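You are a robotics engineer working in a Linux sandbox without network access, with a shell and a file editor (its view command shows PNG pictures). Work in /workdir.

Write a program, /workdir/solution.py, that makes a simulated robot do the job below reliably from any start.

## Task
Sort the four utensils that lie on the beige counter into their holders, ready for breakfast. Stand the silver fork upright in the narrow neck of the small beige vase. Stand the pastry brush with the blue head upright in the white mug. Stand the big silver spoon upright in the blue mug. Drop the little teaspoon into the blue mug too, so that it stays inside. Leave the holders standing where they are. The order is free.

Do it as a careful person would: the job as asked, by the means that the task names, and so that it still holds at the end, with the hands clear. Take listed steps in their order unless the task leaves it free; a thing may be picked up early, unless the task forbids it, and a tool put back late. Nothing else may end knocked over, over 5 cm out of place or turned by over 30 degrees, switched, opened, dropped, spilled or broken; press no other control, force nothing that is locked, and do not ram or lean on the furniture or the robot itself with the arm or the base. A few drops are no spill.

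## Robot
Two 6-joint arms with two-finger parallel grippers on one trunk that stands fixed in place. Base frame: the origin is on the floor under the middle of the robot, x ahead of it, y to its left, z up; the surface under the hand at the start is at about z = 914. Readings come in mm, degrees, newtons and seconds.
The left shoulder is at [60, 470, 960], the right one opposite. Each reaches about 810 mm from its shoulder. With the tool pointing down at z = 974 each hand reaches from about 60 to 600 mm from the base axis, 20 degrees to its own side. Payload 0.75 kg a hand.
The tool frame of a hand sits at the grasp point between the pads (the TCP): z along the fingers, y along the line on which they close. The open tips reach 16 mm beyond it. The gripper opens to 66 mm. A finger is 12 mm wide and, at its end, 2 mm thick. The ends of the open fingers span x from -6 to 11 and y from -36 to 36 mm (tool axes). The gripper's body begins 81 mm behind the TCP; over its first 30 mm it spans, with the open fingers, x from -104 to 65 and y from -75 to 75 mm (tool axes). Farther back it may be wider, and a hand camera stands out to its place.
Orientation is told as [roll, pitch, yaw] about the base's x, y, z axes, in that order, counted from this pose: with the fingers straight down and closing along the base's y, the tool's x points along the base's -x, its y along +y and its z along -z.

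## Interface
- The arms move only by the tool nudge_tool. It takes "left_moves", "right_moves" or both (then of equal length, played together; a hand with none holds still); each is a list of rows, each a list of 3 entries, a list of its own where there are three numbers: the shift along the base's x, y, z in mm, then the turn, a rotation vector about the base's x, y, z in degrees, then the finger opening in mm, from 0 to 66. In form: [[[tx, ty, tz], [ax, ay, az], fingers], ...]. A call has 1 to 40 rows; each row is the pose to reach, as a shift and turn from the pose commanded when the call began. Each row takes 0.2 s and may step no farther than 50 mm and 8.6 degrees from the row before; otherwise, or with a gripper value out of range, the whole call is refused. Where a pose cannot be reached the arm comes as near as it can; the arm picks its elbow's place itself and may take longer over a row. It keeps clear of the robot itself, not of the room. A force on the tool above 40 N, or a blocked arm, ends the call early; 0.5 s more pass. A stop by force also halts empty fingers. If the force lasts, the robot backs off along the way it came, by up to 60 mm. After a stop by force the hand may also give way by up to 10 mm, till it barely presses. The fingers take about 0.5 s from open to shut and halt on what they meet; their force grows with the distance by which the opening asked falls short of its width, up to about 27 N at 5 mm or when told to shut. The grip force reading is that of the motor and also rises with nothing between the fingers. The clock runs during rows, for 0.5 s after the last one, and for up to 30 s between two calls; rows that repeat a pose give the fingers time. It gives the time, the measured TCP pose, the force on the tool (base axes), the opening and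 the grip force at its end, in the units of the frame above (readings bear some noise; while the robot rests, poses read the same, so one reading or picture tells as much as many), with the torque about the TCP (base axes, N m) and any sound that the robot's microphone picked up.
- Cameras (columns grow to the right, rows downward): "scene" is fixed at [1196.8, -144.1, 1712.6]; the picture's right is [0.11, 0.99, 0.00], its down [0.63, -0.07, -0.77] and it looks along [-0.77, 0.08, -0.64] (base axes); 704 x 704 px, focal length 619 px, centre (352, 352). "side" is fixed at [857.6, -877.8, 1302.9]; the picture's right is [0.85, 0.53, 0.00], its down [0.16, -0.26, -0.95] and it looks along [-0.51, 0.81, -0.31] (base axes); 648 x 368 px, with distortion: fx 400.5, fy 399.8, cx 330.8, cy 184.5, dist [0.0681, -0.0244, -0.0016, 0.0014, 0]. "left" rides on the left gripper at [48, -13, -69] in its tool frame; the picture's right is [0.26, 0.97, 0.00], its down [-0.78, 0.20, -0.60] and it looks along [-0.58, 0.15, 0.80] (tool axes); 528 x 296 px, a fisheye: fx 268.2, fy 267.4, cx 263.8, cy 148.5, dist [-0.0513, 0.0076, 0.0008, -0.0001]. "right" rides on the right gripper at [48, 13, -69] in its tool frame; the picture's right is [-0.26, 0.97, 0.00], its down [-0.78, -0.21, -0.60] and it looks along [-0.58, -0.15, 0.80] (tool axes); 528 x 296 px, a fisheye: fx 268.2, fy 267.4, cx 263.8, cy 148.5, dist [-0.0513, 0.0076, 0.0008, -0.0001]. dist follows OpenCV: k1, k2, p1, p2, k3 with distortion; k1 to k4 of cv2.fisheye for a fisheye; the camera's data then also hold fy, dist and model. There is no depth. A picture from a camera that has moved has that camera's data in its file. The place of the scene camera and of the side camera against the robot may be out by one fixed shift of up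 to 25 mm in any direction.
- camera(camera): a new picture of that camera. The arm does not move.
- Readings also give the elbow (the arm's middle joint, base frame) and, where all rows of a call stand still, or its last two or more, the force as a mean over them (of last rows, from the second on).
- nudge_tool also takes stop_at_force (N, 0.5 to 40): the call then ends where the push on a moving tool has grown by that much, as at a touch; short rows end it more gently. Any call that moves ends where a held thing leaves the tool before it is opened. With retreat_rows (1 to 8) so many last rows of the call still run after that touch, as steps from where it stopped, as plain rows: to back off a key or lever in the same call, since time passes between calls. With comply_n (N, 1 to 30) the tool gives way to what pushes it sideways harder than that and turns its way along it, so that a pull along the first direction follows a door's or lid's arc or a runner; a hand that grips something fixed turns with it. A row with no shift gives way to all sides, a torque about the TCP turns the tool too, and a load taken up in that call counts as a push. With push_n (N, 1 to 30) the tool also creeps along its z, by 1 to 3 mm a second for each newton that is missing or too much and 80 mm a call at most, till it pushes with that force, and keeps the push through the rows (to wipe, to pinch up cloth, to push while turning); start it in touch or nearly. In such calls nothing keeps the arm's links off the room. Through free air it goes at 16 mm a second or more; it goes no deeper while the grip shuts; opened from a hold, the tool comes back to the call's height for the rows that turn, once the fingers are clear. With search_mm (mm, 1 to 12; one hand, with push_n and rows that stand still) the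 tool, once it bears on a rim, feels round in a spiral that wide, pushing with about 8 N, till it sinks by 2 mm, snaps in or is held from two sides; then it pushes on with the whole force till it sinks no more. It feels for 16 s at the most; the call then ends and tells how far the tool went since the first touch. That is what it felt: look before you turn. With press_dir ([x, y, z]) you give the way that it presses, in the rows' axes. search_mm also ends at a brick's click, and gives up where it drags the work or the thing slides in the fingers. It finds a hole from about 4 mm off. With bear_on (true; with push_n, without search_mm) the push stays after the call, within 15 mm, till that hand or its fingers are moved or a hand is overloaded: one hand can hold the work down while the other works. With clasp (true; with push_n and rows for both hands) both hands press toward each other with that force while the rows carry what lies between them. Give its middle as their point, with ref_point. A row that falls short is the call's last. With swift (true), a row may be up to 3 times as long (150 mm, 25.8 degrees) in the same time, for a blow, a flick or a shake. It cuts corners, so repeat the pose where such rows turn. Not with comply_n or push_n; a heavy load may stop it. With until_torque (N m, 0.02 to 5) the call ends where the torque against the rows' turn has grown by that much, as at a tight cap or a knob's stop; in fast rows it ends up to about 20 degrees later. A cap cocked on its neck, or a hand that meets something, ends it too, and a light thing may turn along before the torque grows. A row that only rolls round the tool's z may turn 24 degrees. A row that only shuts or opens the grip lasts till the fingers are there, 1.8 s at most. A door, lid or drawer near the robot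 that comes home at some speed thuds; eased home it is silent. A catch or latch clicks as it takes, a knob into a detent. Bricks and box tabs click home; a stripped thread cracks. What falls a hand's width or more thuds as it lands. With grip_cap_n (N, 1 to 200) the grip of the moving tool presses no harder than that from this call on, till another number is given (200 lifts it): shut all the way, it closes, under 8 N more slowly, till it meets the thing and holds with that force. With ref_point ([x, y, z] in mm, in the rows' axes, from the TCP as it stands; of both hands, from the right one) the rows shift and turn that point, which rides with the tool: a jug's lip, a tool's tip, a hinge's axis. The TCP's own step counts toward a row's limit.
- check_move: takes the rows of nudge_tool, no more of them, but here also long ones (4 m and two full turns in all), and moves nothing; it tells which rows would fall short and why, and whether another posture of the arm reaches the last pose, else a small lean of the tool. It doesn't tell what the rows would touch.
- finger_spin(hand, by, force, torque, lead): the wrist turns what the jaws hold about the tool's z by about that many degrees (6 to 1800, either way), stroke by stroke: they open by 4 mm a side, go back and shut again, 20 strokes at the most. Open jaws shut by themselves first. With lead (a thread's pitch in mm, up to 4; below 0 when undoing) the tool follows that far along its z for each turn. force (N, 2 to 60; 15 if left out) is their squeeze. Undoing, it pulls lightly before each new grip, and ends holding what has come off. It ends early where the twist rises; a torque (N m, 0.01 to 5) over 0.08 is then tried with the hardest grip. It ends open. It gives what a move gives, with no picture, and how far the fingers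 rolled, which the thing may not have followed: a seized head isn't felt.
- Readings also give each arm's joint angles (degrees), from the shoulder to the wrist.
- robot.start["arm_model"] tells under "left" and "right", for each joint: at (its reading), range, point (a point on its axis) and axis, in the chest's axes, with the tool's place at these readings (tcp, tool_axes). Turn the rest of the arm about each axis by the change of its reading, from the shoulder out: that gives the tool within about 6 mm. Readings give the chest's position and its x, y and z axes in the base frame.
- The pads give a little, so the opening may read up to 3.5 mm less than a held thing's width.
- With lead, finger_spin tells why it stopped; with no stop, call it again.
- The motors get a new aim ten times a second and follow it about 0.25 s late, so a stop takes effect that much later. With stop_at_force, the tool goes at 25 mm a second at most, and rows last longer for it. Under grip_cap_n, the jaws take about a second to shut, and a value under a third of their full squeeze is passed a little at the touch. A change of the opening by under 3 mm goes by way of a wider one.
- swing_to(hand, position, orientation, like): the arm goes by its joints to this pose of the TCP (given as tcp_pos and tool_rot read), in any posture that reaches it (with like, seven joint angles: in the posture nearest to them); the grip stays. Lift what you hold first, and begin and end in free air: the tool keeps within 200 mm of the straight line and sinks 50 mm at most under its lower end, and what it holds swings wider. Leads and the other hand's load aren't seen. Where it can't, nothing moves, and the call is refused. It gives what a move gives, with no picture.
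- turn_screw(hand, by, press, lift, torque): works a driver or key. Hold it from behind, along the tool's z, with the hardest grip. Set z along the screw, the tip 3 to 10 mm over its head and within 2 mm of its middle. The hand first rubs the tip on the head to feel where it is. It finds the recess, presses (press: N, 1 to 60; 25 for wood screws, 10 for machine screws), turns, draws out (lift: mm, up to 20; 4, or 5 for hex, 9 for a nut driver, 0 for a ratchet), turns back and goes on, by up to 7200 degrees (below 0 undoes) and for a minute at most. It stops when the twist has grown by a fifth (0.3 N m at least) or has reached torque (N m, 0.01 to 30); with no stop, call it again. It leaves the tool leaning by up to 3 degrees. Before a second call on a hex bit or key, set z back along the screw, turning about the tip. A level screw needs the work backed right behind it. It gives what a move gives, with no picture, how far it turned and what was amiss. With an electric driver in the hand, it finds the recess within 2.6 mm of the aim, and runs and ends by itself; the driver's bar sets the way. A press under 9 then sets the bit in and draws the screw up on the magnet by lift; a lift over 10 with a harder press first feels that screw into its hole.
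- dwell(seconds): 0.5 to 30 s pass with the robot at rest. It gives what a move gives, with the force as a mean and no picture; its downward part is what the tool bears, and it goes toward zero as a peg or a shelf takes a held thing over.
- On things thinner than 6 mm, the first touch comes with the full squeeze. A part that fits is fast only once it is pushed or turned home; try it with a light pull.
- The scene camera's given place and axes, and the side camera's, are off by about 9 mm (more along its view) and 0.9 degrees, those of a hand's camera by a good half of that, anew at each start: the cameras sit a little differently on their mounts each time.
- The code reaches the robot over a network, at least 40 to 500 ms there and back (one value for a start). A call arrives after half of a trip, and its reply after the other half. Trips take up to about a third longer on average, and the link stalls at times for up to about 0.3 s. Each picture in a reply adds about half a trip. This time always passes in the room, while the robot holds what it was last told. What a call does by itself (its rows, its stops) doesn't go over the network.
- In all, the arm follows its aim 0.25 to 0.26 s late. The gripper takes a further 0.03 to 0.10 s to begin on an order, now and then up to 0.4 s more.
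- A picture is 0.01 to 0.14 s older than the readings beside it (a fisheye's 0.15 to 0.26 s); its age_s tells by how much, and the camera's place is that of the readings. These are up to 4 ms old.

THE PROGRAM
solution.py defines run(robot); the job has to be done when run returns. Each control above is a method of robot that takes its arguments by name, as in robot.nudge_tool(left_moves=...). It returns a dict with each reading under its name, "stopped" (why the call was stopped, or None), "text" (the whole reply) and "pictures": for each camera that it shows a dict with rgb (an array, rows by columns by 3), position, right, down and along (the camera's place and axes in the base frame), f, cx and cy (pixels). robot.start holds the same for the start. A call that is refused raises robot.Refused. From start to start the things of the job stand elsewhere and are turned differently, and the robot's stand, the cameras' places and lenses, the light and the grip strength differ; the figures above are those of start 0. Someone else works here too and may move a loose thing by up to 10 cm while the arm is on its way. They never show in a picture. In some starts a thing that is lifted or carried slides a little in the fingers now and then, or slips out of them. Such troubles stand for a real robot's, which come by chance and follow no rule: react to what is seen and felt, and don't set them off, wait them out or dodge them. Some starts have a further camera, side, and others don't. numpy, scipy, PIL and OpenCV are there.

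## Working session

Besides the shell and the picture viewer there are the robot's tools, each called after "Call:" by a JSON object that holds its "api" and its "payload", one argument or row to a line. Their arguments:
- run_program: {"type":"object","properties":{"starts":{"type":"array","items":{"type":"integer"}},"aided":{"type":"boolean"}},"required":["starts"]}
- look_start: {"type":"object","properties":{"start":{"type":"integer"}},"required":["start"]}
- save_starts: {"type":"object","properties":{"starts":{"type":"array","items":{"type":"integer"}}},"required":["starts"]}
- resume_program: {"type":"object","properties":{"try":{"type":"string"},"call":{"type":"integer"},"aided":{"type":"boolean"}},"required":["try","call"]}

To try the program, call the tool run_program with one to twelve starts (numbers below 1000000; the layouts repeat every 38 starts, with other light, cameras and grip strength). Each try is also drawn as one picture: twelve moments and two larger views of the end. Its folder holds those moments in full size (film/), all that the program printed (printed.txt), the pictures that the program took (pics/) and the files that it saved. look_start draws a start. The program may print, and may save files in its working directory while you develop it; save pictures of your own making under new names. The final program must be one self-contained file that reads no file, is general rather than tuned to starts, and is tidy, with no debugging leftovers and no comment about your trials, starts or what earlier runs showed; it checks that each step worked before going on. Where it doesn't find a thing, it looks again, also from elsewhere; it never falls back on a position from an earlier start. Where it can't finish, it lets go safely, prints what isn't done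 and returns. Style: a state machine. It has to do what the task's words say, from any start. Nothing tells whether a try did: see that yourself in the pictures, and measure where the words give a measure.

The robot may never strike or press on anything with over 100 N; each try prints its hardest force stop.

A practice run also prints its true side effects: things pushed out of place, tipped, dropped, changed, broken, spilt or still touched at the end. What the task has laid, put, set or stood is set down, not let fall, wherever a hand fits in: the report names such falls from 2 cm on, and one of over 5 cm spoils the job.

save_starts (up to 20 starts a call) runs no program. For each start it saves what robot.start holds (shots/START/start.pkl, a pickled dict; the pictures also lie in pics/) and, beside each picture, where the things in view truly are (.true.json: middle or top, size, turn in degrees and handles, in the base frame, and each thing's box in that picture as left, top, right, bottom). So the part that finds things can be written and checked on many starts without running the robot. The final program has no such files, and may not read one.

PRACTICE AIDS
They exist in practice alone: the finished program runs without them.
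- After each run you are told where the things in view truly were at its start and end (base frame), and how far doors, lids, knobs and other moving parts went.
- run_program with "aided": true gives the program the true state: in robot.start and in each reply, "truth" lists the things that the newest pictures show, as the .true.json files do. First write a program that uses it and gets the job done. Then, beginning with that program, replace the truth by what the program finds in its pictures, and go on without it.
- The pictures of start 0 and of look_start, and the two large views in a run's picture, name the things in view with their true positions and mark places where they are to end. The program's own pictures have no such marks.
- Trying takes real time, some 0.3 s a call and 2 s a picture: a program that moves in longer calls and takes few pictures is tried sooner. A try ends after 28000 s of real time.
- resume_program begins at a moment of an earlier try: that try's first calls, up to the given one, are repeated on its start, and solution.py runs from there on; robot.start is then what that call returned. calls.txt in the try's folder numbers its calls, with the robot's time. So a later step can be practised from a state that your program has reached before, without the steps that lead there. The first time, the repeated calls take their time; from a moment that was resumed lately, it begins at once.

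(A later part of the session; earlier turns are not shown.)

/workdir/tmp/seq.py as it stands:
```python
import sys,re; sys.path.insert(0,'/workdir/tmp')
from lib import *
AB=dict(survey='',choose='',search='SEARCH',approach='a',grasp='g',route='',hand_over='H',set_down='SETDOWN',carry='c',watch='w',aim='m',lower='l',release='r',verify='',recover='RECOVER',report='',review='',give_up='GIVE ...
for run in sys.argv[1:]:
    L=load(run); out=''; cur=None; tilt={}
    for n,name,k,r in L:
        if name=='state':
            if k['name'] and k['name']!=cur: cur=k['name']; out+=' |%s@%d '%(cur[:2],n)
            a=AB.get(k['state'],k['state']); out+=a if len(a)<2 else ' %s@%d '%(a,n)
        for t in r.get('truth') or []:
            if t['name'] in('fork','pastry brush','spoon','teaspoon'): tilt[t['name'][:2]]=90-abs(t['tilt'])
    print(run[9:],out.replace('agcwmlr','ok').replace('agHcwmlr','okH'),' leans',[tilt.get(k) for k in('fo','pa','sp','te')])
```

Call:
{"api": "run_program", "payload": {
  "starts": [76,77,78,79,81,82,83,86,87,89,91,93],
  "aided": true
}}

```text
start 76: the program ran to its end; ended at 478 s after 191 calls; force stops 0; side effects: none; picture: runs/008_start76/film.png
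truly, at the start (base frame, mm): spoon middle [590.0, 141.0, 923.0], turned 173.0 degrees; mug middle [430.0, 31.0, 961.0], turned 27.0 degrees; fork middle [513.0, -432.0, 925.0], turned 77.0 degrees; small vase middle [688.0, -122.0, 959.0], turned -78.0 degrees; pastry brush middle [571.0, -205.0, 920.0], turned -179.0 degrees; mug middle [552.0, -118.0, 961.0], turned 3.0 degrees; teaspoon middle [459.0, 263.0, 921.0], turned 40.0 degrees
truly, at the end (base frame, mm): spoon middle [418.0, 53.0, 1014.0], turned -104.0 degrees; mug middle [430.0, 31.0, 961.0], turned 27.0 degrees; fork middle [678.0, -138.0, 1008.0], turned -128.0 degrees; small vase middle [688.0, -122.0, 959.0], turned -78.0 degrees; pastry brush middle [525.0, -150.0, 1024.0], turned -112.0 degrees; mug middle [553.0, -118.0, 961.0], turned 3.0 degrees; teaspoon middle [388.0, 14.0, 988.0], turned 23.0 degrees; cutlery drawer middle [486.0, 422.0, 751.0], slid to 0.0 (shut 0.0, open 380.0)
truly, parts that move: dial turns from 0 (shut) to 355 (open) degrees: 0 at the start, 0 to 0 on the way, 0 at the end; utensil drawer slides from 0 (shut) to 380 (open) mm: 0 at the start, 0 to 0 on the way, 0 at the end; cutlery drawer slides from 0 (shut) to 380 (open) mm: 0 at the start, 0 to 0 on the way, 0 at the end
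END real=1126 cpu=127 mem=374

start 77: the program ran to its end; ended at 493 s after 200 calls; force stops 0; side effects: none; picture: runs/008_start77/film.png
truly, at the start (base frame, mm): spoon middle [450.0, 253.0, 923.0], turned 0.0 degrees; mug middle [435.0, 164.0, 961.0], turned 11.0 degrees; fork middle [441.0, -253.0, 925.0], turned -153.0 degrees; small vase middle [613.0, 125.0, 959.0], turned -29.0 degrees; pastry brush middle [574.0, -80.0, 920.0], turned 170.0 degrees; mug middle [328.0, -65.0, 961.0], turned -73.0 degrees; teaspoon middle [496.0, 446.0, 921.0], turned -27.0 degrees
truly, at the end (base frame, mm): spoon middle [411.0, 188.0, 1015.0], turned -77.0 degrees; mug middle [435.0, 164.0, 961.0], turned 11.0 degrees; fork middle [623.0, 109.0, 1008.0], turned -64.0 degrees; small vase middle [613.0, 125.0, 959.0], turned -29.0 degrees; pastry brush middle [306.0, -20.0, 1023.0], turned 120.0 degrees; mug middle [328.0, -65.0, 961.0], turned -73.0 degrees; teaspoon middle [390.0, 155.0, 988.0], turned 7.0 degrees; cutlery drawer middle [486.0, 472.0, 751.0], slid to 0.0 (shut 0.0, open 380.0); towel drawer middle [486.0, -543.0, 751.0], slid to 0.0 (shut 0.0, open 380.0)
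truly, parts that move: dial turns from 0 (shut) to 355 (open) degrees: 0 at the start, 0 to 0 on the way, 0 at the end; utensil drawer slides from 0 (shut) to 380 (open) mm: 0 at the start, 0 to 0 on the way, 0 at the end; cutlery drawer slides from 0 (shut) to 380 (open) mm: 0 at the start, 0 to 0 on the way, 0 at the end; towel drawer slides from 0 (shut) to 380 (open) mm: 0 at the start, 0 to 0 on the way, 0 at the end
END real=1195 cpu=138 mem=372

start 78: the program ran to its end; ended at 539 s after 239 calls; force stops 0; side effects: none; picture: runs/008_start78/film.png
truly, at the start (base frame, mm): spoon middle [643.0, 269.0, 923.0], turned 164.0 degrees; mug middle [493.0, 98.0, 961.0], turned -67.0 degrees; fork middle [429.0, -290.0, 925.0], turned -110.0 degrees; small vase middle [615.0, 122.0, 959.0], turned 148.0 degrees; pastry brush middle [609.0, -154.0, 920.0], turned 169.0 degrees; mug middle [422.0, -61.0, 961.0], turned 162.0 degrees; teaspoon middle [487.0, 350.0, 921.0], turned -118.0 degrees
truly, at the end (base frame, mm): spoon middle [470.0, 90.0, 1001.0], turned 33.0 degrees; mug middle [493.0, 99.0, 961.0], turned -67.0 degrees; fork middle [622.0, 104.0, 1008.0], turned -65.0 degrees; small vase middle [615.0, 122.0, 959.0], turned 148.0 degrees; pastry brush middle [444.0, -37.0, 1024.0], turned 79.0 degrees; mug middle [422.0, -61.0, 961.0], turned 162.0 degrees; teaspoon middle [472.0, 139.0, 988.0], turned -63.0 degrees
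truly, parts that move: dial turns from 0 (shut) to 355 (open) degrees: 0 at the start, 0 to 0 on the way, 0 at the end; utensil drawer slides from 0 (shut) to 380 (open) mm: 0 at the start, 0 to 0 on the way, 0 at the end; cutlery drawer slides from 0 (shut) to 380 (open) mm: 0 at the start, 0 to 0 on the way, 0 at the end
Interrupted in aim: a pose is out of reach
END real=1315 cpu=151 mem=382

start 79: the program ran to its end; ended at 851 s after 301 calls; force stops 0; side effects: none; picture: runs/008_start79/film.png
truly, at the start (base frame, mm): spoon middle [583.0, 214.0, 923.0], turned 101.0 degrees; mug middle [407.0, 141.0, 961.0], turned 122.0 degrees; fork middle [430.0, -285.0, 925.0], turned -179.0 degrees; small vase middle [580.0, 58.0, 959.0], turned -95.0 degrees; pastry brush middle [513.0, -177.0, 920.0], turned -156.0 degrees; mug middle [438.0, -20.0, 961.0], turned -18.0 degrees; teaspoon middle [337.0, 328.0, 921.0], turned -28.0 degrees
truly, at the end (base frame, mm): spoon middle [439.0, 110.0, 997.0], turned 134.0 degrees; mug middle [407.0, 141.0, 961.0], turned 123.0 degrees; fork middle [574.0, 40.0, 1009.0], turned -126.0 degrees; small vase middle [580.0, 58.0, 959.0], turned -95.0 degrees; pastry brush middle [418.0, 15.0, 1024.0], turned 87.0 degrees; mug middle [438.0, -20.0, 961.0], turned -18.0 degrees; teaspoon middle [409.0, 101.0, 989.0], turned 43.0 degrees; cutlery drawer middle [486.0, 472.0, 751.0], slid to 0.0 (shut 0.0, open 380.0)
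truly, parts that move: dial turns from 0 (shut) to 355 (open) degrees: 0 at the start, 0 to 0 on the way, 0 at the end; utensil drawer slides from 0 (shut) to 380 (open) mm: 0 at the start, 0 to 0 on the way, 0 at the end; cutlery drawer slides from 0 (shut) to 380 (open) mm: 0 at the start, 0 to 0 on the way, 0 at the end
Interrupted in grasp: stopped in row 9 (right hand): the held thing left the tool; the commanded pose is now the measured one
END real=1783 cpu=227 mem=394

start 81: the program ran to its end; ended at 411 s after 179 calls; force stops 0; side effects: none; picture: runs/008_start81/film.png
truly, at the start (base frame, mm): spoon middle [427.0, 148.0, 923.0], turned 5.0 degrees; mug middle [447.0, 64.0, 961.0], turned -1.0 degrees; fork middle [449.0, -303.0, 925.0], turned 45.0 degrees; small vase middle [617.0, 21.0, 959.0], turned -6.0 degrees; pastry brush middle [438.0, -170.0, 920.0], turned 0.0 degrees; mug middle [394.0, -71.0, 961.0], turned 94.0 degrees; teaspoon middle [439.0, 351.0, 921.0], turned -58.0 degrees
truly, at the end (base frame, mm): spoon middle [433.0, 94.0, 1013.0], turned -90.0 degrees; mug middle [447.0, 64.0, 961.0], turned -1.0 degrees; fork middle [608.0, 4.0, 1013.0], turned -116.0 degrees; small vase middle [617.0, 21.0, 959.0], turned -6.0 degrees; pastry brush middle [363.0, -77.0, 1022.0], turned 157.0 degrees; mug middle [394.0, -71.0, 961.0], turned 94.0 degrees; teaspoon middle [403.0, 58.0, 988.0], turned 6.0 degrees
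truly, parts that move: dial turns from 0 (shut) to 355 (open) degrees: 0 at the start, 0 to 0 on the way, 0 at the end; utensil drawer slides from 0 (shut) to 380 (open) mm: 0 at the start, 0 to 0 on the way, 0 at the end; cutlery drawer slides from 0 (shut) to 380 (open) mm: 0 at the start, 0 to 0 on the way, 0 at the end
END real=1006 cpu=119 mem=368

start 82: the program ran to its end; ended at 775 s after 282 calls; force stops 0; side effects: none; picture: runs/008_start82/film.png
truly, at the start (base frame, mm): spoon middle [450.0, 183.0, 923.0], turned 0.0 degrees; mug middle [425.0, 104.0, 961.0], turned -173.0 degrees; fork middle [368.0, -300.0, 925.0], turned 87.0 degrees; small vase middle [536.0, -53.0, 959.0], turned -50.0 degrees; pastry brush middle [458.0, -292.0, 920.0], turned 80.0 degrees; mug middle [364.0, -25.0, 961.0], turned -147.0 degrees; teaspoon middle [406.0, 293.0, 921.0], turned 53.0 degrees
truly, at the end (base frame, mm): spoon middle [442.0, 137.0, 1014.0], turned -81.0 degrees; mug middle [426.0, 104.0, 961.0], turned -172.0 degrees; fork middle [537.0, -72.0, 1008.0], turned -87.0 degrees; small vase middle [536.0, -53.0, 959.0], turned -50.0 degrees; pastry brush middle [474.0, 46.0, 929.0], turned 74.0 degrees; mug middle [364.0, -24.0, 961.0], turned -147.0 degrees; teaspoon middle [466.0, 108.0, 986.0], turned -149.0 degrees
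truly, parts that move: dial turns from 0 (shut) to 355 (open) degrees: 0 at the start, 0 to 0 on the way, 0 at the end
Interrupted in grasp: stopped in row 7 (right hand): the held thing left the tool; the commanded pose is now the measured one
Interrupted in carry: stopped in row 12 (right hand): the held thing left the tool; the commanded pose is now the measured one
Interrupted in grasp: stopped in row 1 (right hand): the held thing left the tool; the commanded pose is now the measured one
Interrupted in carry: stopped in row 10 (right hand): the held thing left the tool; the commanded pose is now the measured one
Not done: the brush is not seen in the white mug.
END real=1592 cpu=236 mem=376

start 83: the program ran to its end; ended at 419 s after 189 calls; force stops 0; side effects: none; picture: runs/008_start83/film.png
truly, at the start (base frame, mm): spoon middle [550.0, 225.0, 923.0], turned -12.0 degrees; mug middle [354.0, 120.0, 961.0], turned -79.0 degrees; fork middle [568.0, -263.0, 925.0], turned 119.0 degrees; small vase middle [670.0, 125.0, 959.0], turned -18.0 degrees; pastry brush middle [470.0, -66.0, 920.0], turned 90.0 degrees; mug middle [342.0, -28.0, 961.0], turned 164.0 degrees; teaspoon middle [399.0, 316.0, 921.0], turned -77.0 degrees; towel drawer middle [486.0, -493.0, 751.0], slid to 0.0 (shut 0.0, open 380.0)
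truly, at the end (base frame, mm): spoon middle [350.0, 168.0, 1013.0], turned -93.0 degrees; mug middle [354.0, 120.0, 961.0], turned -79.0 degrees; fork middle [661.0, 138.0, 1010.0], turned 123.0 degrees; small vase middle [670.0, 125.0, 959.0], turned -18.0 degrees; pastry brush middle [374.0, -3.0, 1023.0], turned 62.0 degrees; mug middle [342.0, -28.0, 961.0], turned 164.0 degrees; teaspoon middle [326.0, 125.0, 988.0], turned 34.0 degrees; towel drawer middle [486.0, -493.0, 751.0], slid to 0.0 (shut 0.0, open 380.0); cutlery drawer middle [486.0, 522.0, 751.0], slid to 0.0 (shut 0.0, open 380.0)
truly, parts that move: towel drawer slides from 0 (shut) to 380 (open) mm: 0 at the start, 0 to 0 on the way, 0 at the end; dial turns from 0 (shut) to 355 (open) degrees: 0 at the start, 0 to 0 on the way, 0 at the end; utensil drawer slides from 0 (shut) to 380 (open) mm: 0 at the start, 0 to 0 on the way, 0 at the end; cutlery drawer slides from 0 (shut) to 380 (open) mm: 0 at the start, 0 to 0 on the way, 0 at the end
END real=1071 cpu=122 mem=377

start 86: the program ran to its end; ended at 457 s after 191 calls; force stops 0; side effects: none; picture: runs/008_start86/film.png
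truly, at the start (base frame, mm): spoon middle [450.0, 104.0, 923.0], turned 0.0 degrees; mug middle [537.0, -55.0, 961.0], turned -144.0 degrees; fork middle [566.0, -305.0, 925.0], turned 76.0 degrees; small vase middle [670.0, -155.0, 959.0], turned 165.0 degrees; pastry brush middle [371.0, -228.0, 920.0], turned -166.0 degrees; mug middle [313.0, -120.0, 961.0], turned -170.0 degrees; teaspoon middle [395.0, 207.0, 921.0], turned 26.0 degrees
truly, at the end (base frame, mm): spoon middle [548.0, -15.0, 1013.0], turned -77.0 degrees; mug middle [537.0, -55.0, 961.0], turned -144.0 degrees; fork middle [664.0, -173.0, 1008.0], turned -110.0 degrees; small vase middle [670.0, -155.0, 959.0], turned 166.0 degrees; pastry brush middle [333.0, -150.0, 1023.0], turned -89.0 degrees; mug middle [313.0, -120.0, 961.0], turned -170.0 degrees; teaspoon middle [541.0, -69.0, 989.0], turned 47.0 degrees; towel drawer middle [486.0, -493.0, 751.0], slid to 0.0 (shut 0.0, open 380.0); cutlery drawer middle [486.0, 522.0, 751.0], slid to 0.0 (shut 0.0, open 380.0)
truly, parts that move: dial turns from 0 (shut) to 355 (open) degrees: 0 at the start, 0 to 0 on the way, 0 at the end; utensil drawer slides from 0 (shut) to 380 (open) mm: 0 at the start, 0 to 0 on the way, 0 at the end; towel drawer slides from 0 (shut) to 380 (open) mm: 0 at the start, 0 to 0 on the way, 0 at the end; cutlery drawer slides from 0 (shut) to 380 (open) mm: 0 at the start, 0 to 0 on the way, 0 at the end
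END real=1085 cpu=115 mem=375

start 87: the program ran to its end; ended at 541 s after 237 calls; force stops 0; side effects: none; picture: runs/008_start87/film.png
truly, at the start (base frame, mm): spoon middle [500.0, 264.0, 923.0], turned 0.0 degrees; mug middle [469.0, 184.0, 961.0], turned 2.0 degrees; fork middle [527.0, -242.0, 925.0], turned -69.0 degrees; small vase middle [685.0, 151.0, 959.0], turned -172.0 degrees; pastry brush middle [513.0, -84.0, 920.0], turned -3.0 degrees; mug middle [379.0, 21.0, 961.0], turned -73.0 degrees; teaspoon middle [418.0, 389.0, 921.0], turned -28.0 degrees
truly, at the end (base frame, mm): spoon middle [451.0, 213.0, 1014.0], turned -99.0 degrees; mug middle [469.0, 184.0, 961.0], turned 2.0 degrees; fork middle [703.0, 145.0, 1008.0], turned -22.0 degrees; small vase middle [685.0, 151.0, 959.0], turned -172.0 degrees; pastry brush middle [341.0, 32.0, 1023.0], turned -167.0 degrees; mug middle [379.0, 21.0, 961.0], turned -73.0 degrees; teaspoon middle [472.0, 186.0, 985.0], turned -136.0 degrees
truly, parts that move: dial turns from 0 (shut) to 355 (open) degrees: 0 at the start, 0 to 0 on the way, 0 at the end; cutlery drawer slides from 0 (shut) to 380 (open) mm: 0 at the start, 0 to 0 on the way, 0 at the end; utensil drawer slides from 0 (shut) to 380 (open) mm: 0 at the start, 0 to 0 on the way, 0 at the end
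END real=1269 cpu=152 mem=384

start 89: the program ran to its end; ended at 461 s after 201 calls; force stops 0; side effects: none; picture: runs/008_start89/film.png
truly, at the start (base frame, mm): spoon middle [597.0, 236.0, 923.0], turned 146.0 degrees; mug middle [440.0, 83.0, 961.0], turned -177.0 degrees; fork middle [533.0, -224.0, 925.0], turned -24.0 degrees; small vase middle [630.0, 22.0, 959.0], turned 117.0 degrees; pastry brush middle [558.0, -94.0, 920.0], turned -163.0 degrees; mug middle [378.0, -76.0, 961.0], turned 119.0 degrees; teaspoon middle [349.0, 418.0, 921.0], turned -99.0 degrees
truly, at the end (base frame, mm): spoon middle [484.0, 99.0, 1014.0], turned -149.0 degrees; mug middle [440.0, 83.0, 961.0], turned -177.0 degrees; fork middle [619.0, 6.0, 1014.0], turned -126.0 degrees; small vase middle [630.0, 22.0, 959.0], turned 117.0 degrees; pastry brush middle [404.0, -120.0, 1023.0], turned -65.0 degrees; mug middle [378.0, -76.0, 961.0], turned 119.0 degrees; teaspoon middle [431.0, 77.0, 988.0], turned 7.0 degrees; cutlery drawer middle [486.0, 422.0, 751.0], slid to 0.0 (shut 0.0, open 380.0)
truly, parts that move: dial turns from 0 (shut) to 355 (open) degrees: 0 at the start, 0 to 0 on the way, 0 at the end; cutlery drawer slides from 0 (shut) to 380 (open) mm: 0 at the start, 0 to 0 on the way, 0 at the end
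END real=1132 cpu=142 mem=370

start 91: the program ran to its end; ended at 740 s after 291 calls; force stops 0; side effects: none; picture: runs/008_start91/film.png
truly, at the start (base frame, mm): spoon middle [543.0, 187.0, 923.0], turned 162.0 degrees; mug middle [366.0, 130.0, 961.0], turned 69.0 degrees; fork middle [576.0, -278.0, 925.0], turned -107.0 degrees; small vase middle [555.0, 27.0, 959.0], turned -37.0 degrees; pastry brush middle [413.0, -224.0, 920.0], turned 14.0 degrees; mug middle [410.0, -87.0, 961.0], turned 172.0 degrees; teaspoon middle [463.0, 351.0, 921.0], turned -55.0 degrees
truly, at the end (base frame, mm): spoon middle [330.0, 117.0, 1014.0], turned -9.0 degrees; mug middle [366.0, 130.0, 961.0], turned 69.0 degrees; fork middle [560.0, 42.0, 1010.0], turned 74.0 degrees; small vase middle [555.0, 27.0, 959.0], turned -37.0 degrees; pastry brush middle [433.0, -122.0, 1023.0], turned -78.0 degrees; mug middle [410.0, -87.0, 961.0], turned 173.0 degrees; teaspoon middle [379.0, 133.0, 988.0], turned -130.0 degrees
truly, parts that move: dial turns from 0 (shut) to 355 (open) degrees: 0 at the start, 0 to 0 on the way, 0 at the end; utensil drawer slides from 0 (shut) to 380 (open) mm: 0 at the start, 0 to 0 on the way, 0 at the end; cutlery drawer slides from 0 (shut) to 380 (open) mm: 0 at the start, 0 to 0 on the way, 0 at the end
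Interrupted in grasp: stopped in row 1 (right hand): the held thing left the tool; the commanded pose is now the measured one
Interrupted in grasp: stopped in row 1 (left hand): the held thing left the tool; the commanded pose is now the measured one
END real=1636 cpu=199 mem=406

start 93: the program ran to its end; ended at 459 s after 187 calls; force stops 0; side effects: none; picture: runs/008_start93/film.png
truly, at the start (base frame, mm): spoon middle [475.0, 326.0, 923.0], turned -75.0 degrees; mug middle [354.0, 135.0, 961.0], turned -160.0 degrees; fork middle [372.0, -303.0, 925.0], turned -42.0 degrees; small vase middle [631.0, 34.0, 959.0], turned -32.0 degrees; pastry brush middle [407.0, -77.0, 920.0], turned -179.0 degrees; mug middle [412.0, 1.0, 961.0], turned 180.0 degrees; teaspoon middle [556.0, 342.0, 921.0], turned -91.0 degrees
truly, at the end (base frame, mm): spoon middle [375.0, 171.0, 1014.0], turned -98.0 degrees; mug middle [354.0, 135.0, 961.0], turned -160.0 degrees; fork middle [624.0, 16.0, 1008.0], turned -120.0 degrees; small vase middle [631.0, 34.0, 959.0], turned -32.0 degrees; pastry brush middle [427.0, 33.0, 1024.0], turned 93.0 degrees; mug middle [412.0, 1.0, 961.0], turned -180.0 degrees; teaspoon middle [348.0, 127.0, 988.0], turned 29.0 degrees
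truly, parts that move: dial turns from 0 (shut) to 355 (open) degrees: 0 at the start, 0 to 0 on the way, 0 at the end; towel drawer slides from 0 (shut) to 380 (open) mm: 0 at the start, 0 to 0 on the way, 0 at the end; utensil drawer slides from 0 (shut) to 380 (open) mm: 0 at the start, 0 to 0 on the way, 0 at the end; cutlery drawer slides from 0 (shut) to 380 (open) mm: 0 at the start, 0 to 0 on the way, 0 at the end
END real=1089 cpu=128 mem=372
```

```bash
cd /workdir && cp -r src tmp/src_008; python tmp/seq.py runs/008_start* 2>&1 | cut -c1-700; cat tmp/show.sh
```

```text
Traceback (most recent call last):
  File "/workdir/tmp/seq.py", line 5, in <module>
    L=load(run); out=''; cur=None; tilt={}
  File "/workdir/tmp/lib.py", line 56, in load
    L=pickle.load(open(f'/workdir/runs/{run}/log.pkl','rb'))
                  ~~~~^^^^^^^^^^^^^^^^^^^^^^^^^^^^^^^^^^^^^
FileNotFoundError: [Errno 2] No such file or directory: '/workdir/runs/runs/008_start76/log.pkl'
#!/bin/bash
# show.sh run from to
python - "$@" <<'P'
import sys,re
run=sys.argv[1]; a=int(sys.argv[2]) if len(sys.argv)>2 else 0; b=int(sys.argv[3]) if len(sys.argv)>3 else 9999
n=0
import os
f=f'/workdir/runs/{run}/debug.txt'
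for l in open(f if os.path.exists(f) else f'/workdir/runs/{run}/printed.txt'):
    m=re.match(r'\s*\[(\d+)\]',l)
    if m: n=int(m.group(1))
    if a<=n<=b:
        l=l.rstrip().replace('np.float64','').replace('.0,',',').replace('.0]',']')
        if 'holders {' in l and 'MOVED' not in l:
            u=l.split('unseen')[1].strip()
            if not u: continue
            l='   [%d] unseen %s'%(n,u)
        l=re.sub(r' +',' ',l); l=re.sub(r' real=\d+ cpu=\d+','',l)
        print(l[:200])
P
```

View /workdir/runs/008_start82/film.png

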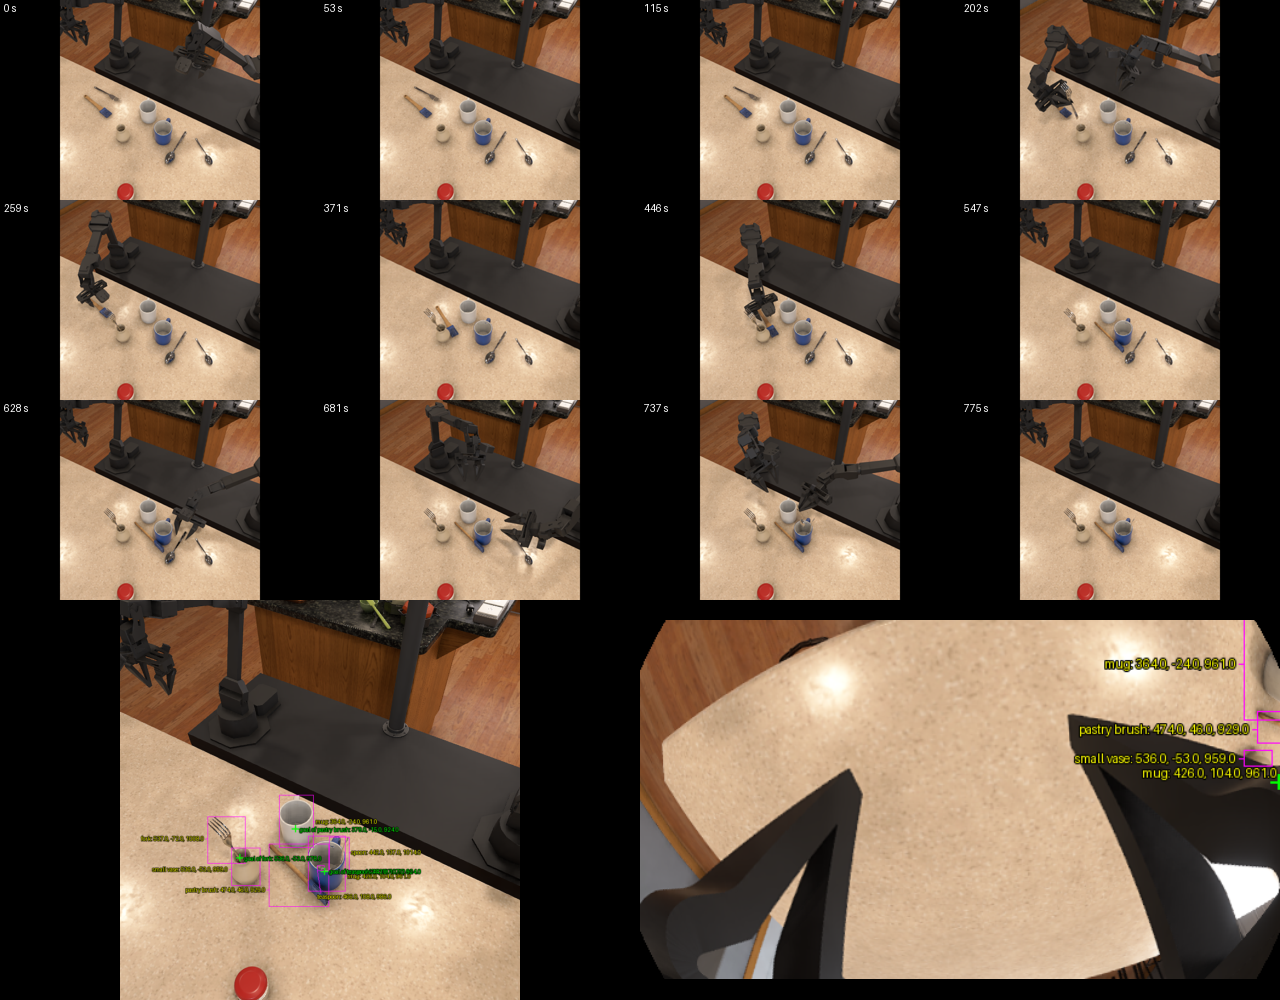

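```bash
cd /workdir && python tmp/seq.py 008_start{76,77,78,79,81,82,83,86,87,89,91,93} 2>&1 | cut -c1-900; bash tmp/show.sh 008_start82 0 175 | grep -v "calib ties" | cut -c1-190
```

```text
76  |fo@22 ok |br@58 ok |sp@94 okH |te@146 ok  leans [-19, -7, -13, -19]
77  |fo@22 okH |br@74 agaok |sp@121 ok |te@157 ok  leans [-19, 10, -8, -20]
78  |fo@22 agaokH |br@85 agcwmlmcwmlr |sp@133 agHcwm RECOVER@168 cwmlr |te@196 ok  leans [-19, 6, 20, -19]
79  |fo@22 ok SEARCH@65  |br@78 ag RECOVER@90  SEARCH@93  SEARCH@107 agcwmcwmlr |sp@164 agcwmlm SETDOWN@190 a SEARCH@202 ok |te@254 ok  leans [-18, -3, 34, -10]
81  |fo@22 ok |br@62 ok |sp@98 ok |te@136 ok  leans [-11, -13, -16, -20]
82  |fo@22 ag RECOVER@33  SEARCH@37 ok |br@88 agc RECOVER@103  SEARCH@106 ag RECOVER@132  SEARCH@136 agc RECOVER@166  SEARCH@169  SEARCH@181  SEARCH@192  |sp@203 ok |te@239 ok  leans [-20, 0, -14, 16]
83  |fo@22 okH |br@72 ok |sp@110 ok |te@148 ok  leans [27, -10, -16, -18]
86  |fo@22 ok |br@58 ok |sp@95 ok |te@138 agcwmcwmlr  leans [-19, -9, -16, -2]
87  |fo@22 agHcwmlmcwmcwmlr |br@105 ok |sp@142 agaok |te@192 ok  leans [-19, -10, -15, 10]
89  |fo@22 ok |br@58 ok |sp@95 okH |te@149 agaok  leans [-8, -9, -14, -19]
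91  |fo@22 agcwmcwmlmlmlr |br@91 ag RECOVER@104  SEARCH@108 ok |sp@159 ag SETDOWN@172 ok |te@217 ag RECOVER@232  SEARCH@236 ok  leans [27, -9, -12, -20]
93  |fo@22 ok |br@62 agaok |sp@108 ok |te@145 ok  leans [-19, 8, -15, -20]
[0] t=0 SURVEY None None None
 [2] glide r vias 0 to [ 46. 30. 38. -59. 96. -147.] err [2.3 0.3 1.6]
 [2] glide l vias 0 to [ 1. 9. 56. -41. 87. -94.] err [ 0.4 -1.9 -4.6]
 [6] glide r vias 0 to [25. 28. 37. 45. 66. 78.] err [-2.4 -0.2 0. ]
 [6] glide l vias 0 to [ -9. -14. 107. -60. 59. -117.] err [-1.1 -1.2 -0.3]
 [11] glide r vias 0 to [ 38. 11. 62. 10. 47. 131.] err [-0.7 0.4 -4. ]
 [11] glide l vias 0 to [-46. 30. 38. 59. 96. 147.] err [0.5 0.7 2.1]
 [15] glide r vias 0 to [-1. 9. 56. 41. 87. 94.] err [-2.2 -0.8 -0.3]
 [15] glide l vias 0 to [-25. 28. 37. -45. 66. -78.] err [-1.2 1.1 7. ]
 [18] glide r vias 0 to [ 9. -14. 107. 60. 59. 117.] err [ 1.4 -0.3 -1.3]
 [18] glide l vias 0 to [ -38. 11. 62. -10. 47. -131.] err [ 1.1 -0.8 -2.8]
 [21] glide l vias 0 to [ 0. -19. 91. 0. 108. 0.] err [ 2. 1.3 -1.5]
 [21] glide r vias 0 to [ 0. -19. 91. 0. 108. 0.] err [-1.3 -0.8 -0.4]
 [22] found timer q=0.60 seen=6.3 at [727. 110.5]
 [22] found blue mug q=0.70 seen=6.6 at [440.7 104. ]
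 [22] found white mug q=0.63 seen=6.0 at [377.8 -16.4]
 [22] found vase q=0.50 seen=5.7 at [532.7 -54.3]
 [22] found fork q=0.75 seen=5.2 at [ 365.7 -300. 86.8] up 1 | vs truth dc [-2.3 0. 0.2] z [915.5 935. ]/[914, 936] tilt 0 yaw 87.0 (0,87)
 [22] found brush q=0.79 seen=4.9 at [ 454.6 -293.8 80.2] up 1 | vs truth dc [-3.4 -1.8 -1.2] z [918. 919.5]/[914, 925] tilt 0 yaw 80.0 (0,80)
 [22] found spoon q=0.69 seen=5.1 at [447.6 180.4 179.7] up 1 | vs truth dc [-2.4 -2.6 0.6] z [915.5 931.8]/[914, 932] tilt 0 yaw 0.0 (0,180)
 [22] found teaspoon q=0.70 seen=3.6 at [ 404.5 291. -127.5] up 1 | vs truth dc [-1.5 -2. 0.1] z [915.1 927.1]/[914, 928] tilt 0 yaw 53.0 (0,-128)
[22] t=53 CHOOSE None None None
 plan fork Pick(cost=(0.44128580139349166), hand='right', option=array([106., -10., 0., 0.]))
[22] t=53 APPROACH fork right [106. -10. 0. 0.]
 [23] glide r vias 0 to [ 25. -6. 107. 9. 75. -64.] err [-0.4 -1.4 -0.3]
 [25] lying q=0.67 | vs truth dc [-4.2 -1.4 0.2] z [915.5 935. ]/[914, 936] tilt 0 yaw 87.0 (0,87)
 [25] found fork q=0.67 seen=1.8 at [ 364.1 -301.6 87.2] up 1 | vs truth dc [-3.9 -1.6 0.2] z [915.5 935. ]/[914, 936] tilt 0 yaw 87.0 (0,87)
[25] t=88 GRASP fork right [106. -10. 0. 0.]
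 [26] reach r [ 364.2 -293.9 959.8] err [-0.1 1.7 0.6] 0.2 F [2.8, 0.8, 7.4] w 46.0
 [28] lying q=0.57 | vs truth dc [-4.1 0.7 0.2] z [915.5 935. ]/[914, 936] tilt 0 yaw 87.0 (0,87)
 [29] reach r [ 365. -291.4 945.8] err [ 0.5 0. -2.3] 0.1 F [4.6, 1.6, 6.3] w 25.1
 [31] reach r [ 364.3 -291.8 931.8] err [ 0.9 -0.2 -0.5] 0.4 F [-6.2, -2.6, 8.2] w 25.2
 [32] grip r 0 -> 5.5/33.3 F [-4.2, -1.6, 11.8] z 931.4
 [33] STOPPED stopped in row 7 (right hand): the held thing left the tool; the commanded pose is now the measured one
Interrupted in grasp: stopped in row 7 (right hand): the held thing left the tool; the commanded pose is now the measured one
[33] t=104 RECOVER fork right None
 [34] grip r 0 -> 0.1/25.1 F [-1.4, -0.3, -0.6] z 960.1
 [35] grip l 46 -> 45.9/0.0 F [0, 0.2, 1.7] z 1156.4
 [36] grip r 46 -> 45.4/0.1 F [-0.6, -0.2, -0.4] z 960.1
 [37] reach r [ 357.8 -295.2 1020.1] err [-1.4 0.6 -2. ] 0.3 F [-0.9, 0.5, -10.1] w 45.4
[37] t=111 CHOOSE fork right None
[37] t=111 SEARCH None right None
 [38] glide r vias 0 to [ 0. -19. 91. 0. 108. 0.] err [-0.2 0.8 -3.2]
 [40] glide l vias 0 to [ -35. 4. 66. -7. 63. -151.] err [ 2.6 0.3 -2.6]
 [42] glide l vias 0 to [ 5. 0. 66. -42. 99. -98.] err [ 1.9 -1.2 -0.9]
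 [44] glide l vias 0 to [ 0. -19. 91. 0. 108. 0.] err [ 2.3 2.9 -1.1]
 [45] glide r vias 0 to [ 30. 7. 56. 34. 89. 115.] err [-1.5 -1.4 0.9]
 [48] glide r vias 0 to [ 37. 16. 53. -45. 80. -145.] err [ 0.4 -0.7 3.7]
 [51] glide r vias 0 to [ 0. -19. 91. 0. 108. 0.] err [ 0.9 -0.2 0.4]
 [51] found fork q=0.76 seen=2.0 at [ 364.2 -303.6 88.8] up 1 | vs truth dc [-2.8 -0.6 0.2] z [915.5 935. ]/[914, 936] tilt 0 yaw 89.0 (0,89)
[51] t=152 CHOOSE None right None
 plan fork Pick(cost=(0.4412858013934921), hand='right', option=array([106., -10., 0., 0.]))
[51] t=152 APPROACH fork right [106. -10. 0. 0.]
 [52] glide r vias 0 to [ 24. -6. 107. 9. 75. -66.] err [-0.6 -0.4 -0.2]
 [54] lying q=0.68 | vs truth dc [-3.8 0. 0.2] z [915.5 935. ]/[914, 936] tilt 0 yaw 89.0 (0,89)
 [54] found fork q=0.68 seen=1.8 at [ 363.3 -303.1 89.2] up 1 | vs truth dc [-3.7 -0.1 0.2] z [915.5 935. ]/[914, 936] tilt 0 yaw 89.0 (0,89)
[54] t=171 GRASP fork right [106. -10. 0. 0.]
 [55] reach r [ 363.3 -295.5 959.8] err [1.4 0.6 0.3] 0.1 F [2.5, -1, 7.8] w 45.5
 [57] lying q=0.57 | vs truth dc [-3.8 -0.6 0.2] z [915.5 935. ]/[914, 936] tilt 0 yaw 89.0 (0,89)
 [60] reach r [ 364. -295.7 945.8] err [ 0. -0.2 -0.6] 0.4 F [-11.2, -6.3, -4.2] w 25.7
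 [62] reach r [ 363.3 -296.1 931.8] err [ 0.4 -0.3 -0.5] 0.3 F [-12.7, -8.1, 2.8] w 25.2
 [63] grip r 0 -> 5.8/32.8 F [-9.5, -5.6, 4] z 931.6
 [64] reach r [ 363.3 -296.1 961.8] err [ 0.4 -0.1 -1. ] 0.5 F [0, -1.3, -10.2] w 5.9
 [65] reach r [ 352.4 -302.3 1011.8] err [-0.6 -0. 0.3] 0.4 F [-0.5, 0.9, -10.2] w 5.9
[65] t=191 ROUTE fork right None
[65] t=191 CARRY fork right [270. 7. 0. 0.]
 [66] glide r vias 1 to [ 23. 34. 64. 106. 70. -103.] err [ 0.2 -0.4 -0.8]
[66] t=197 WATCH fork right [270. 7. 0. 0.]
 [67] glide l vias 0 to [-64. 19. 50. 24. 83. -10.] err [1.2 0.1 0. ]
[67] t=202 AIM fork right [270. 7. 0. 0.]
 [69] held q=0.54 seen=1.2 foot moved [-3.8 -2.2 2.4] tcp-in-utensil [101. 1. 18.1] w=5.9 | vs truth dc [-2.6 -0.3 3.3] z [1076.3 1270.2]/[1072, 1267] tilt 92 yaw -93.0 (87,-105)
 [69] held q=0.48 seen=1.2 foot moved [ 3.4 0.9 18.9] tcp-in-utensil [105.8 2. 3.7] w=5.9 | vs truth dc [-5.4 1.7 -0.3] z [1072.1 1267.4]/[1072, 1267] tilt 92 yaw -93.0 (79,-94)
 [70] reach r [ 530.6 -75.9 1127.4] err [ 1. -0.3 -0.3] 0.2 F [-7.7, -1.7, 2.9] w 5.9
[70] t=209 LOWER fork right [270. 7. 0. 0.]
 [71] reach r [ 530.6 -75.9 1112.4] err [ 1.2 -0.1 0.1] 0.1 F [5.3, 2.7, 4.1] w 5.7
 [73] held q=0.63 seen=1.4 foot moved [ 6.2 4.4 -6.3] tcp-in-utensil [107.9 -1.7 14.8] w=5.7 | vs truth dc [-4.2 -4.4 -0.8] z [1004.9 1199.6]/[1006, 1201] tilt 91 yaw -57.0 (89,-60)
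 [73] held q=0.54 seen=1.3 foot moved [ 0. 3.8 19.1] tcp-in-utensil [98.6 2.8 8. ] w=5.7 | vs truth dc [-4.8 -4.5 9.4] z [1015.4 1209.3]/[1006, 1201] tilt 91 yaw -57.0 (76,-91)
 [74] reach r [ 533.4 -72.8 1117.4] err [-2. 0.8 -0.9] 0.4 F [23, 8.5, -2.8] w 5.7
 [75] reach r [ 533.4 -72.8 1089.4] err [-0.5 0.6 2.7] 0.2 F [4.4, 3, 5.4] w 5.7
 [76] reach r [ 533.4 -71.1 1055.9] err [-0.7 -0.8 -0.6] 0.1 F [-0.9, 0.5, 5.3] w 5.7
 [78] held q=0.52 seen=1.1 foot moved [ 1.4 -0.4 0.7] tcp-in-utensil [109.2 -2. 15.4] w=5.7 | vs truth dc [-5.1 -3.3 -2.2] z [ 946.7 1140.9]/[948, 1144] tilt 92 yaw -85.0 (88,-84)
 [78] held q=0.34 seen=1.1 foot moved [12.4 -0.5 27.2] tcp-in-utensil [116.5 2.2 10.6] w=5.7 | vs truth dc [-5.3 -2. -8.8] z [ 940.9 1133.6]/[948, 1144] tilt 92 yaw -85.0 (73,-92)
 [79] reach r [ 531.8 -74.6 1040.5] err [ 0.4 -0.6 -1.1] 0.3 F [-21.2, -7.2, 2.6] w 5.7
 [81] reach r [ 533.4 -73.9 1027.1] err [ 0.7 -0.4 -2.2] 0.2 F [-14.4, -5.7, 3.9] w 5.7
[81] t=229 RELEASE fork right [270. 7. 0. 0.]
 [83] grip r 12 -> 11.7/0.0 F [0.6, -0.4, -0.1] z 1025.4
 [84] grip r 46 -> 45.5/0.0 F [0.7, -0.6, -0.7] z 1025.4
 [85] reach r [ 535.7 -123.9 1029.1] err [ 1.9 0. -0.8] 0.2 F [21.2, 8.3, -6.6] w 45.5
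[85] t=236 VERIFY fork right [270. 7. 0. 0.]
 [88] standing fork [270. 7. 0.] q=0.50 seen=2.1 lean 25 az -88 | vs truth dc [-4.1 -3.4 -0.8] z [ 918.5 1095.9]/[913, 1104] tilt 110 yaw -87.0 (71,-87)
[88] t=236 CHOOSE fork right [272.2 24.6 -1.9]
 plan brush Pick(cost=(0.0), hand='right', option=array([124., 0., 0., 0.]))
[88] t=236 APPROACH brush right [124. 0. 0. 0.]
 [89] glide l vias 0 to [ 0. -19. 91. 0. 108. 0.] err [ 1.7 0.4 -1.2]
 [90] glide r vias 1 to [ 26. 14. 80. 0. 85. -54.] err [-0. -0.6 -1.2]
 [92] lying q=0.80 | vs truth dc [-4.2 -2.5 -1.2] z [918. 919.5]/[914, 925] tilt 0 yaw 80.0 (0,80)
 [92] found brush q=0.80 seen=1.6 at [ 453.7 -294.6 80.4] up 1 | vs truth dc [-4.3 -2.6 -1.2] z [918. 919.5]/[914, 925] tilt 0 yaw 80.0 (0,80)
[92] t=252 GRASP brush right [124. 0. 0. 0.]
 [93] reach r [ 457.3 -273.8 958.3] err [1.7 0.4 2.9] 0.3 F [4.4, 1, 6.5] w 45.5
 [95] lying q=0.77 | vs truth dc [-4.6 -0.3 -1.2] z [918. 919.5]/[914, 925] tilt 0 yaw 80.0 (0,80)
 [97] reach r [ 457.6 -271.3 944.3] err [0.1 0.1 0. ] 0.3 F [-0.8, -0.9, -8] w 39.6
 [99] reach r [ 456.9 -271.6 930.3] err [-0.6 1.2 -0.2] 0.5 F [-13, -6, 1.9] w 39.9
 [100] grip r 0 -> 21.5/32.7 F [-12.5, -7.2, 0.8] z 929.9
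 [101] reach r [ 456.9 -271.6 960.3] err [ 0.4 0.4 -2.2] 0.3 F [0.3, 0.5, -8.5] w 21.5
 [102] reach r [ 445.8 -277.2 1010.3] err [-0.3 0.5 0.7] 0.2 F [-1.4, 0.4, -11] w 21.5
[102] t=271 ROUTE brush right None
[102] t=271 CARRY brush right [290. 7. 0. 0.]
 [103] STOPPED stopped in row 12 (right hand): the held thing left the tool; the commanded pose is now the measured one
Interrupted in carry: stopped in row 12 (right hand): the held thing left the tool; the commanded pose is now the measured one
[103] t=274 RECOVER brush right [290. 7. 0. 0.]
 [104] grip r 0 -> 0.2/23.4 F [14.8, 9.9, 4.7] z 1106.4
 [105] grip l 46 -> 46.0/0.1 F [0.6, 0.3, 2.3] z 1155.4
 [106] grip r 46 -> 46.1/0.2 F [-0.8, 0.5, -0.3] z 1106.1
[106] t=280 CHOOSE brush right [290. 7. 0. 0.]
[106] t=280 SEARCH None right None
 [107] glide r vias 0 to [ 0. -19. 91. 0. 108. 0.] err [ 0.2 -1.2 -0.5]
 [109] glide l vias 0 to [ -25. 16. 53. -33. 73. -116.] err [ 2.7 0.9 -0.6]
 [112] glide l vias 0 to [-25. -0. 72. 32. 74. 149.] err [ 1.5 -0.2 -3.5]
 [115] glide l vias 0 to [ 0. -19. 91. 0. 108. 0.] err [ 3.1 -0.3 -1.8]
 [116] glide r vias 0 to [ 42. 13. 53. 21. 72. 133.] err [-2. -2.3 -3. ]
 [118] glide r vias 0 to [-11. 2. 68. 45. 97. 97.] err [ 0.9 -0.7 -1.2]
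 [120] glide r vias 0 to [ 0. -19. 91. 0. 108. 0.] err [ 0.6 -1.5 0.2]
 [120] found brush q=0.82 seen=2.8 at [ 452.6 -104.8 64.7] up -1 | vs truth dc [-4.4 -2.8 -0.7] z [918. 918.7]/[912, 926] tilt 179 yaw 65.0 (1,65)
[120] t=322 CHOOSE None right None
 plan brush Pick(cost=(1.3506027322113285), hand='right', option=array([112., -10., 0., 0.]))
[120] t=322 APPROACH brush right [112. -10. 0. 0.]
 [121] glide r vias 0 to [ 42. 29. 58. 4. 84. -23.] err [-2.9 0.4 -0.3]
 [123] lying q=0.79 | vs truth dc [-3.8 -0.4 -0.7] z [918. 918.7]/[912, 926] tilt 179 yaw 65.0 (1,64)
 [123] found brush q=0.79 seen=1.5 at [ 453.1 -103. 64.7] up 1 | vs truth dc [-3.9 -1. -0.2] z [918. 919.5]/[912, 926] tilt 179 yaw 65.0 (0,65)
[123] t=342 GRASP brush right [112. -10. 0. 0.]
 [124] reach r [456.1 -96.4 959.8] err [0.3 0.7 0.8] 0.3 F [2.9, 3.4, 6.7] w 45.9
 [126] lying q=0.74 | vs truth dc [-3.5 1.1 -0.7] z [918. 918.7]/[912, 926] tilt 179 yaw 65.0 (1,64)
 [127] reach r [456.7 -94.5 945.8] err [ 0.9 -1. -1.2] 0.5 F [20.5, 18.8, 2.7] w 38.0
 [129] reach r [456.3 -94.9 931.8] err [-0.2 -2.3 -1.1] 0.2 F [-5.4, -4.1, 6.9] w 38.0
 [130] grip r 0 -> 19.2/33.2 F [-0.9, -2.6, 7.7] z 930.8
 [131] reach r [456.3 -94.9 961.8] err [ 0.6 -1.2 -3.9] 0.1 F [-3.5, -3.4, -10.1] w 0.0
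 [132] STOPPED stopped in row 1 (right hand): the held thing left the tool; the commanded pose is now the measured one
Interrupted in grasp: stopped in row 1 (right hand): the held thing left the tool; the commanded pose is now the measured one
[132] t=359 RECOVER brush right [290. 7. 0. 0.]
 [133] grip r 0 -> 0.0/25.6 F [-1.8, -2.6, -0.6] z 958.5
 [134] grip l 46 -> 45.9/0.1 F [0.8, -0.1, 0.8] z 1154.9
 [135] grip r 46 -> 45.6/0.1 F [-0.5, -1, 0.2] z 958.5
 [136] reach r [ 451.5 -100.8 1018.5] err [-1.1 0.2 -4.8] 0.7 F [-1.9, -0.7, -10.3] w 45.6
[136] t=366 CHOOSE brush right [290. 7. 0. 0.]
[136] t=366 SEARCH None right None
 [137] glide r vias 0 to [ 0. -19. 91. 0. 108. 0.] err [-0.3 1. -3.5]
 [139] glide l vias 0 to [ -20. 0. 76. -34. 62. -115.] err [ 4.1 -0.6 -4. ]
 [142] glide l vias 0 to [-39. 10. 54. 32. 87. 150.] err [ 3.1 0.2 -1.5]
 [145] glide l vias 0 to [ 0. -19. 91. 0. 108. 0.] err [ 3. -0.1 -1.8]
 [147] glide r vias 0 to [ 67. 6. 70. -44. 67. -132.] err [-0.5 -1.8 0.9]
 [149] glide r vias 0 to [ 45. -14. 82. -30. 82. -150.] err [ 1. 0. -0.8]
 [152] glide r vias 0 to [ 0. -19. 91. 0. 108. 0.] err [ 0.3 0.4 -1.4]
 [152] found brush q=0.80 seen=2.8 at [ 451.4 -105.6 64.2] up -1 | vs truth dc [-3.6 -2.5 -0.7] z [918. 918.7]/[912, 926] tilt 179 yaw 64.0 (1,64)
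[152] t=415 CHOOSE None right None
 plan brush Pick(cost=(1.3579647064422646), hand='right', option=array([112., -10., 0., 0.]))
[152] t=415 APPROACH brush right [112. -10. 0. 0.]
 [153] glide r vias 0 to [ 42. 29. 59. 4. 84. -23.] err [ 0.8 0.5 -1.4]
 [155] lying q=0.75 | vs truth dc [-2.3 0.8 -0.7] z [918. 918.7]/[912, 926] tilt 179 yaw 64.0 (1,64)
 [155] found brush q=0.78 seen=1.4 at [ 450.5 -106.3 64. ] up 1 | vs truth dc [-4.5 -3.3 -0.2] z [918. 919.5]/[912, 926] tilt 179 yaw 64.0 (0,64)
[155] t=438 GRASP brush right [112. -10. 0. 0.]
 [156] reach r [455.6 -96.2 959.8] err [-1.8 0.8 2.2] 0.2 F [4.1, 4.1, 7.5] w 45.7
 [158] lying q=0.72 | vs truth dc [-3.3 0.4 -0.7] z [918. 918.7]/[912, 926] tilt 179 yaw 64.0 (1,64)
 [160] reach r [455. -96.3 945.8] err [ 0.8 -0.1 -1.4] 0.3 F [12.2, 10.8, -2.9] w 37.7
 [162] reach r [454.6 -96.7 931.8] err [ 0.2 -1.3 -1. ] 0.7 F [0.1, -2, 5.8] w 37.7
 [163] grip r 0 -> 19.2/33.1 F [-0.3, -1.8, 6] z 930.9
 [164] reach r [454.6 -96.7 961.8] err [-0.3 -1.3 0.5] 0.7 F [-0.8, -1.7, -10.6] w 19.2
 [165] reach r [ 445.5 -105.3 1011.8] err [-1.7 1.9 -0.8] 0.2 F [-2, 0, -10.6] w 19.2
[165] t=459 ROUTE brush right [290. 7. 0. 0.]
[165] t=459 CARRY brush right [290. 7. 180. 0.]
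 [166] STOPPED stopped in row 10 (right hand): the held thing left the tool; the commanded pose is now the measured one
Interrupted in carry: stopped in row 10 (right hand): the held thing left the tool; the commanded pose is now the measured one
[166] t=462 RECOVER brush right [290. 7. 180. 0.]
 [167] grip r 0 -> 0.0/25.1 F [-8.5, -8.7, -8.1] z 1180.2
 [168] grip l 46 -> 46.0/0.0 F [0.9, 0.3, 0.8] z 1155.2
 [169] grip r 46 -> 45.9/0.1 F [4.1, 3.3, 4.5] z 1179.9
[169] t=467 CHOOSE brush right [290. 7. 180. 0.]
[169] t=467 SEARCH None right None
 [170] glide r vias 0 to [ 0. -19. 91. 0. 108. 0.] err [ 3.6 1.9 -10.9]
 [172] glide l vias 0 to [ -33. 11. 62. -18. 58. -141.] err [ 3.6 -1.4 -0.5]
 [174] glide l vias 0 to [ -6. -1. 71. -28. 72. -133.] err [ 4.1 0.8 -3.2]
```

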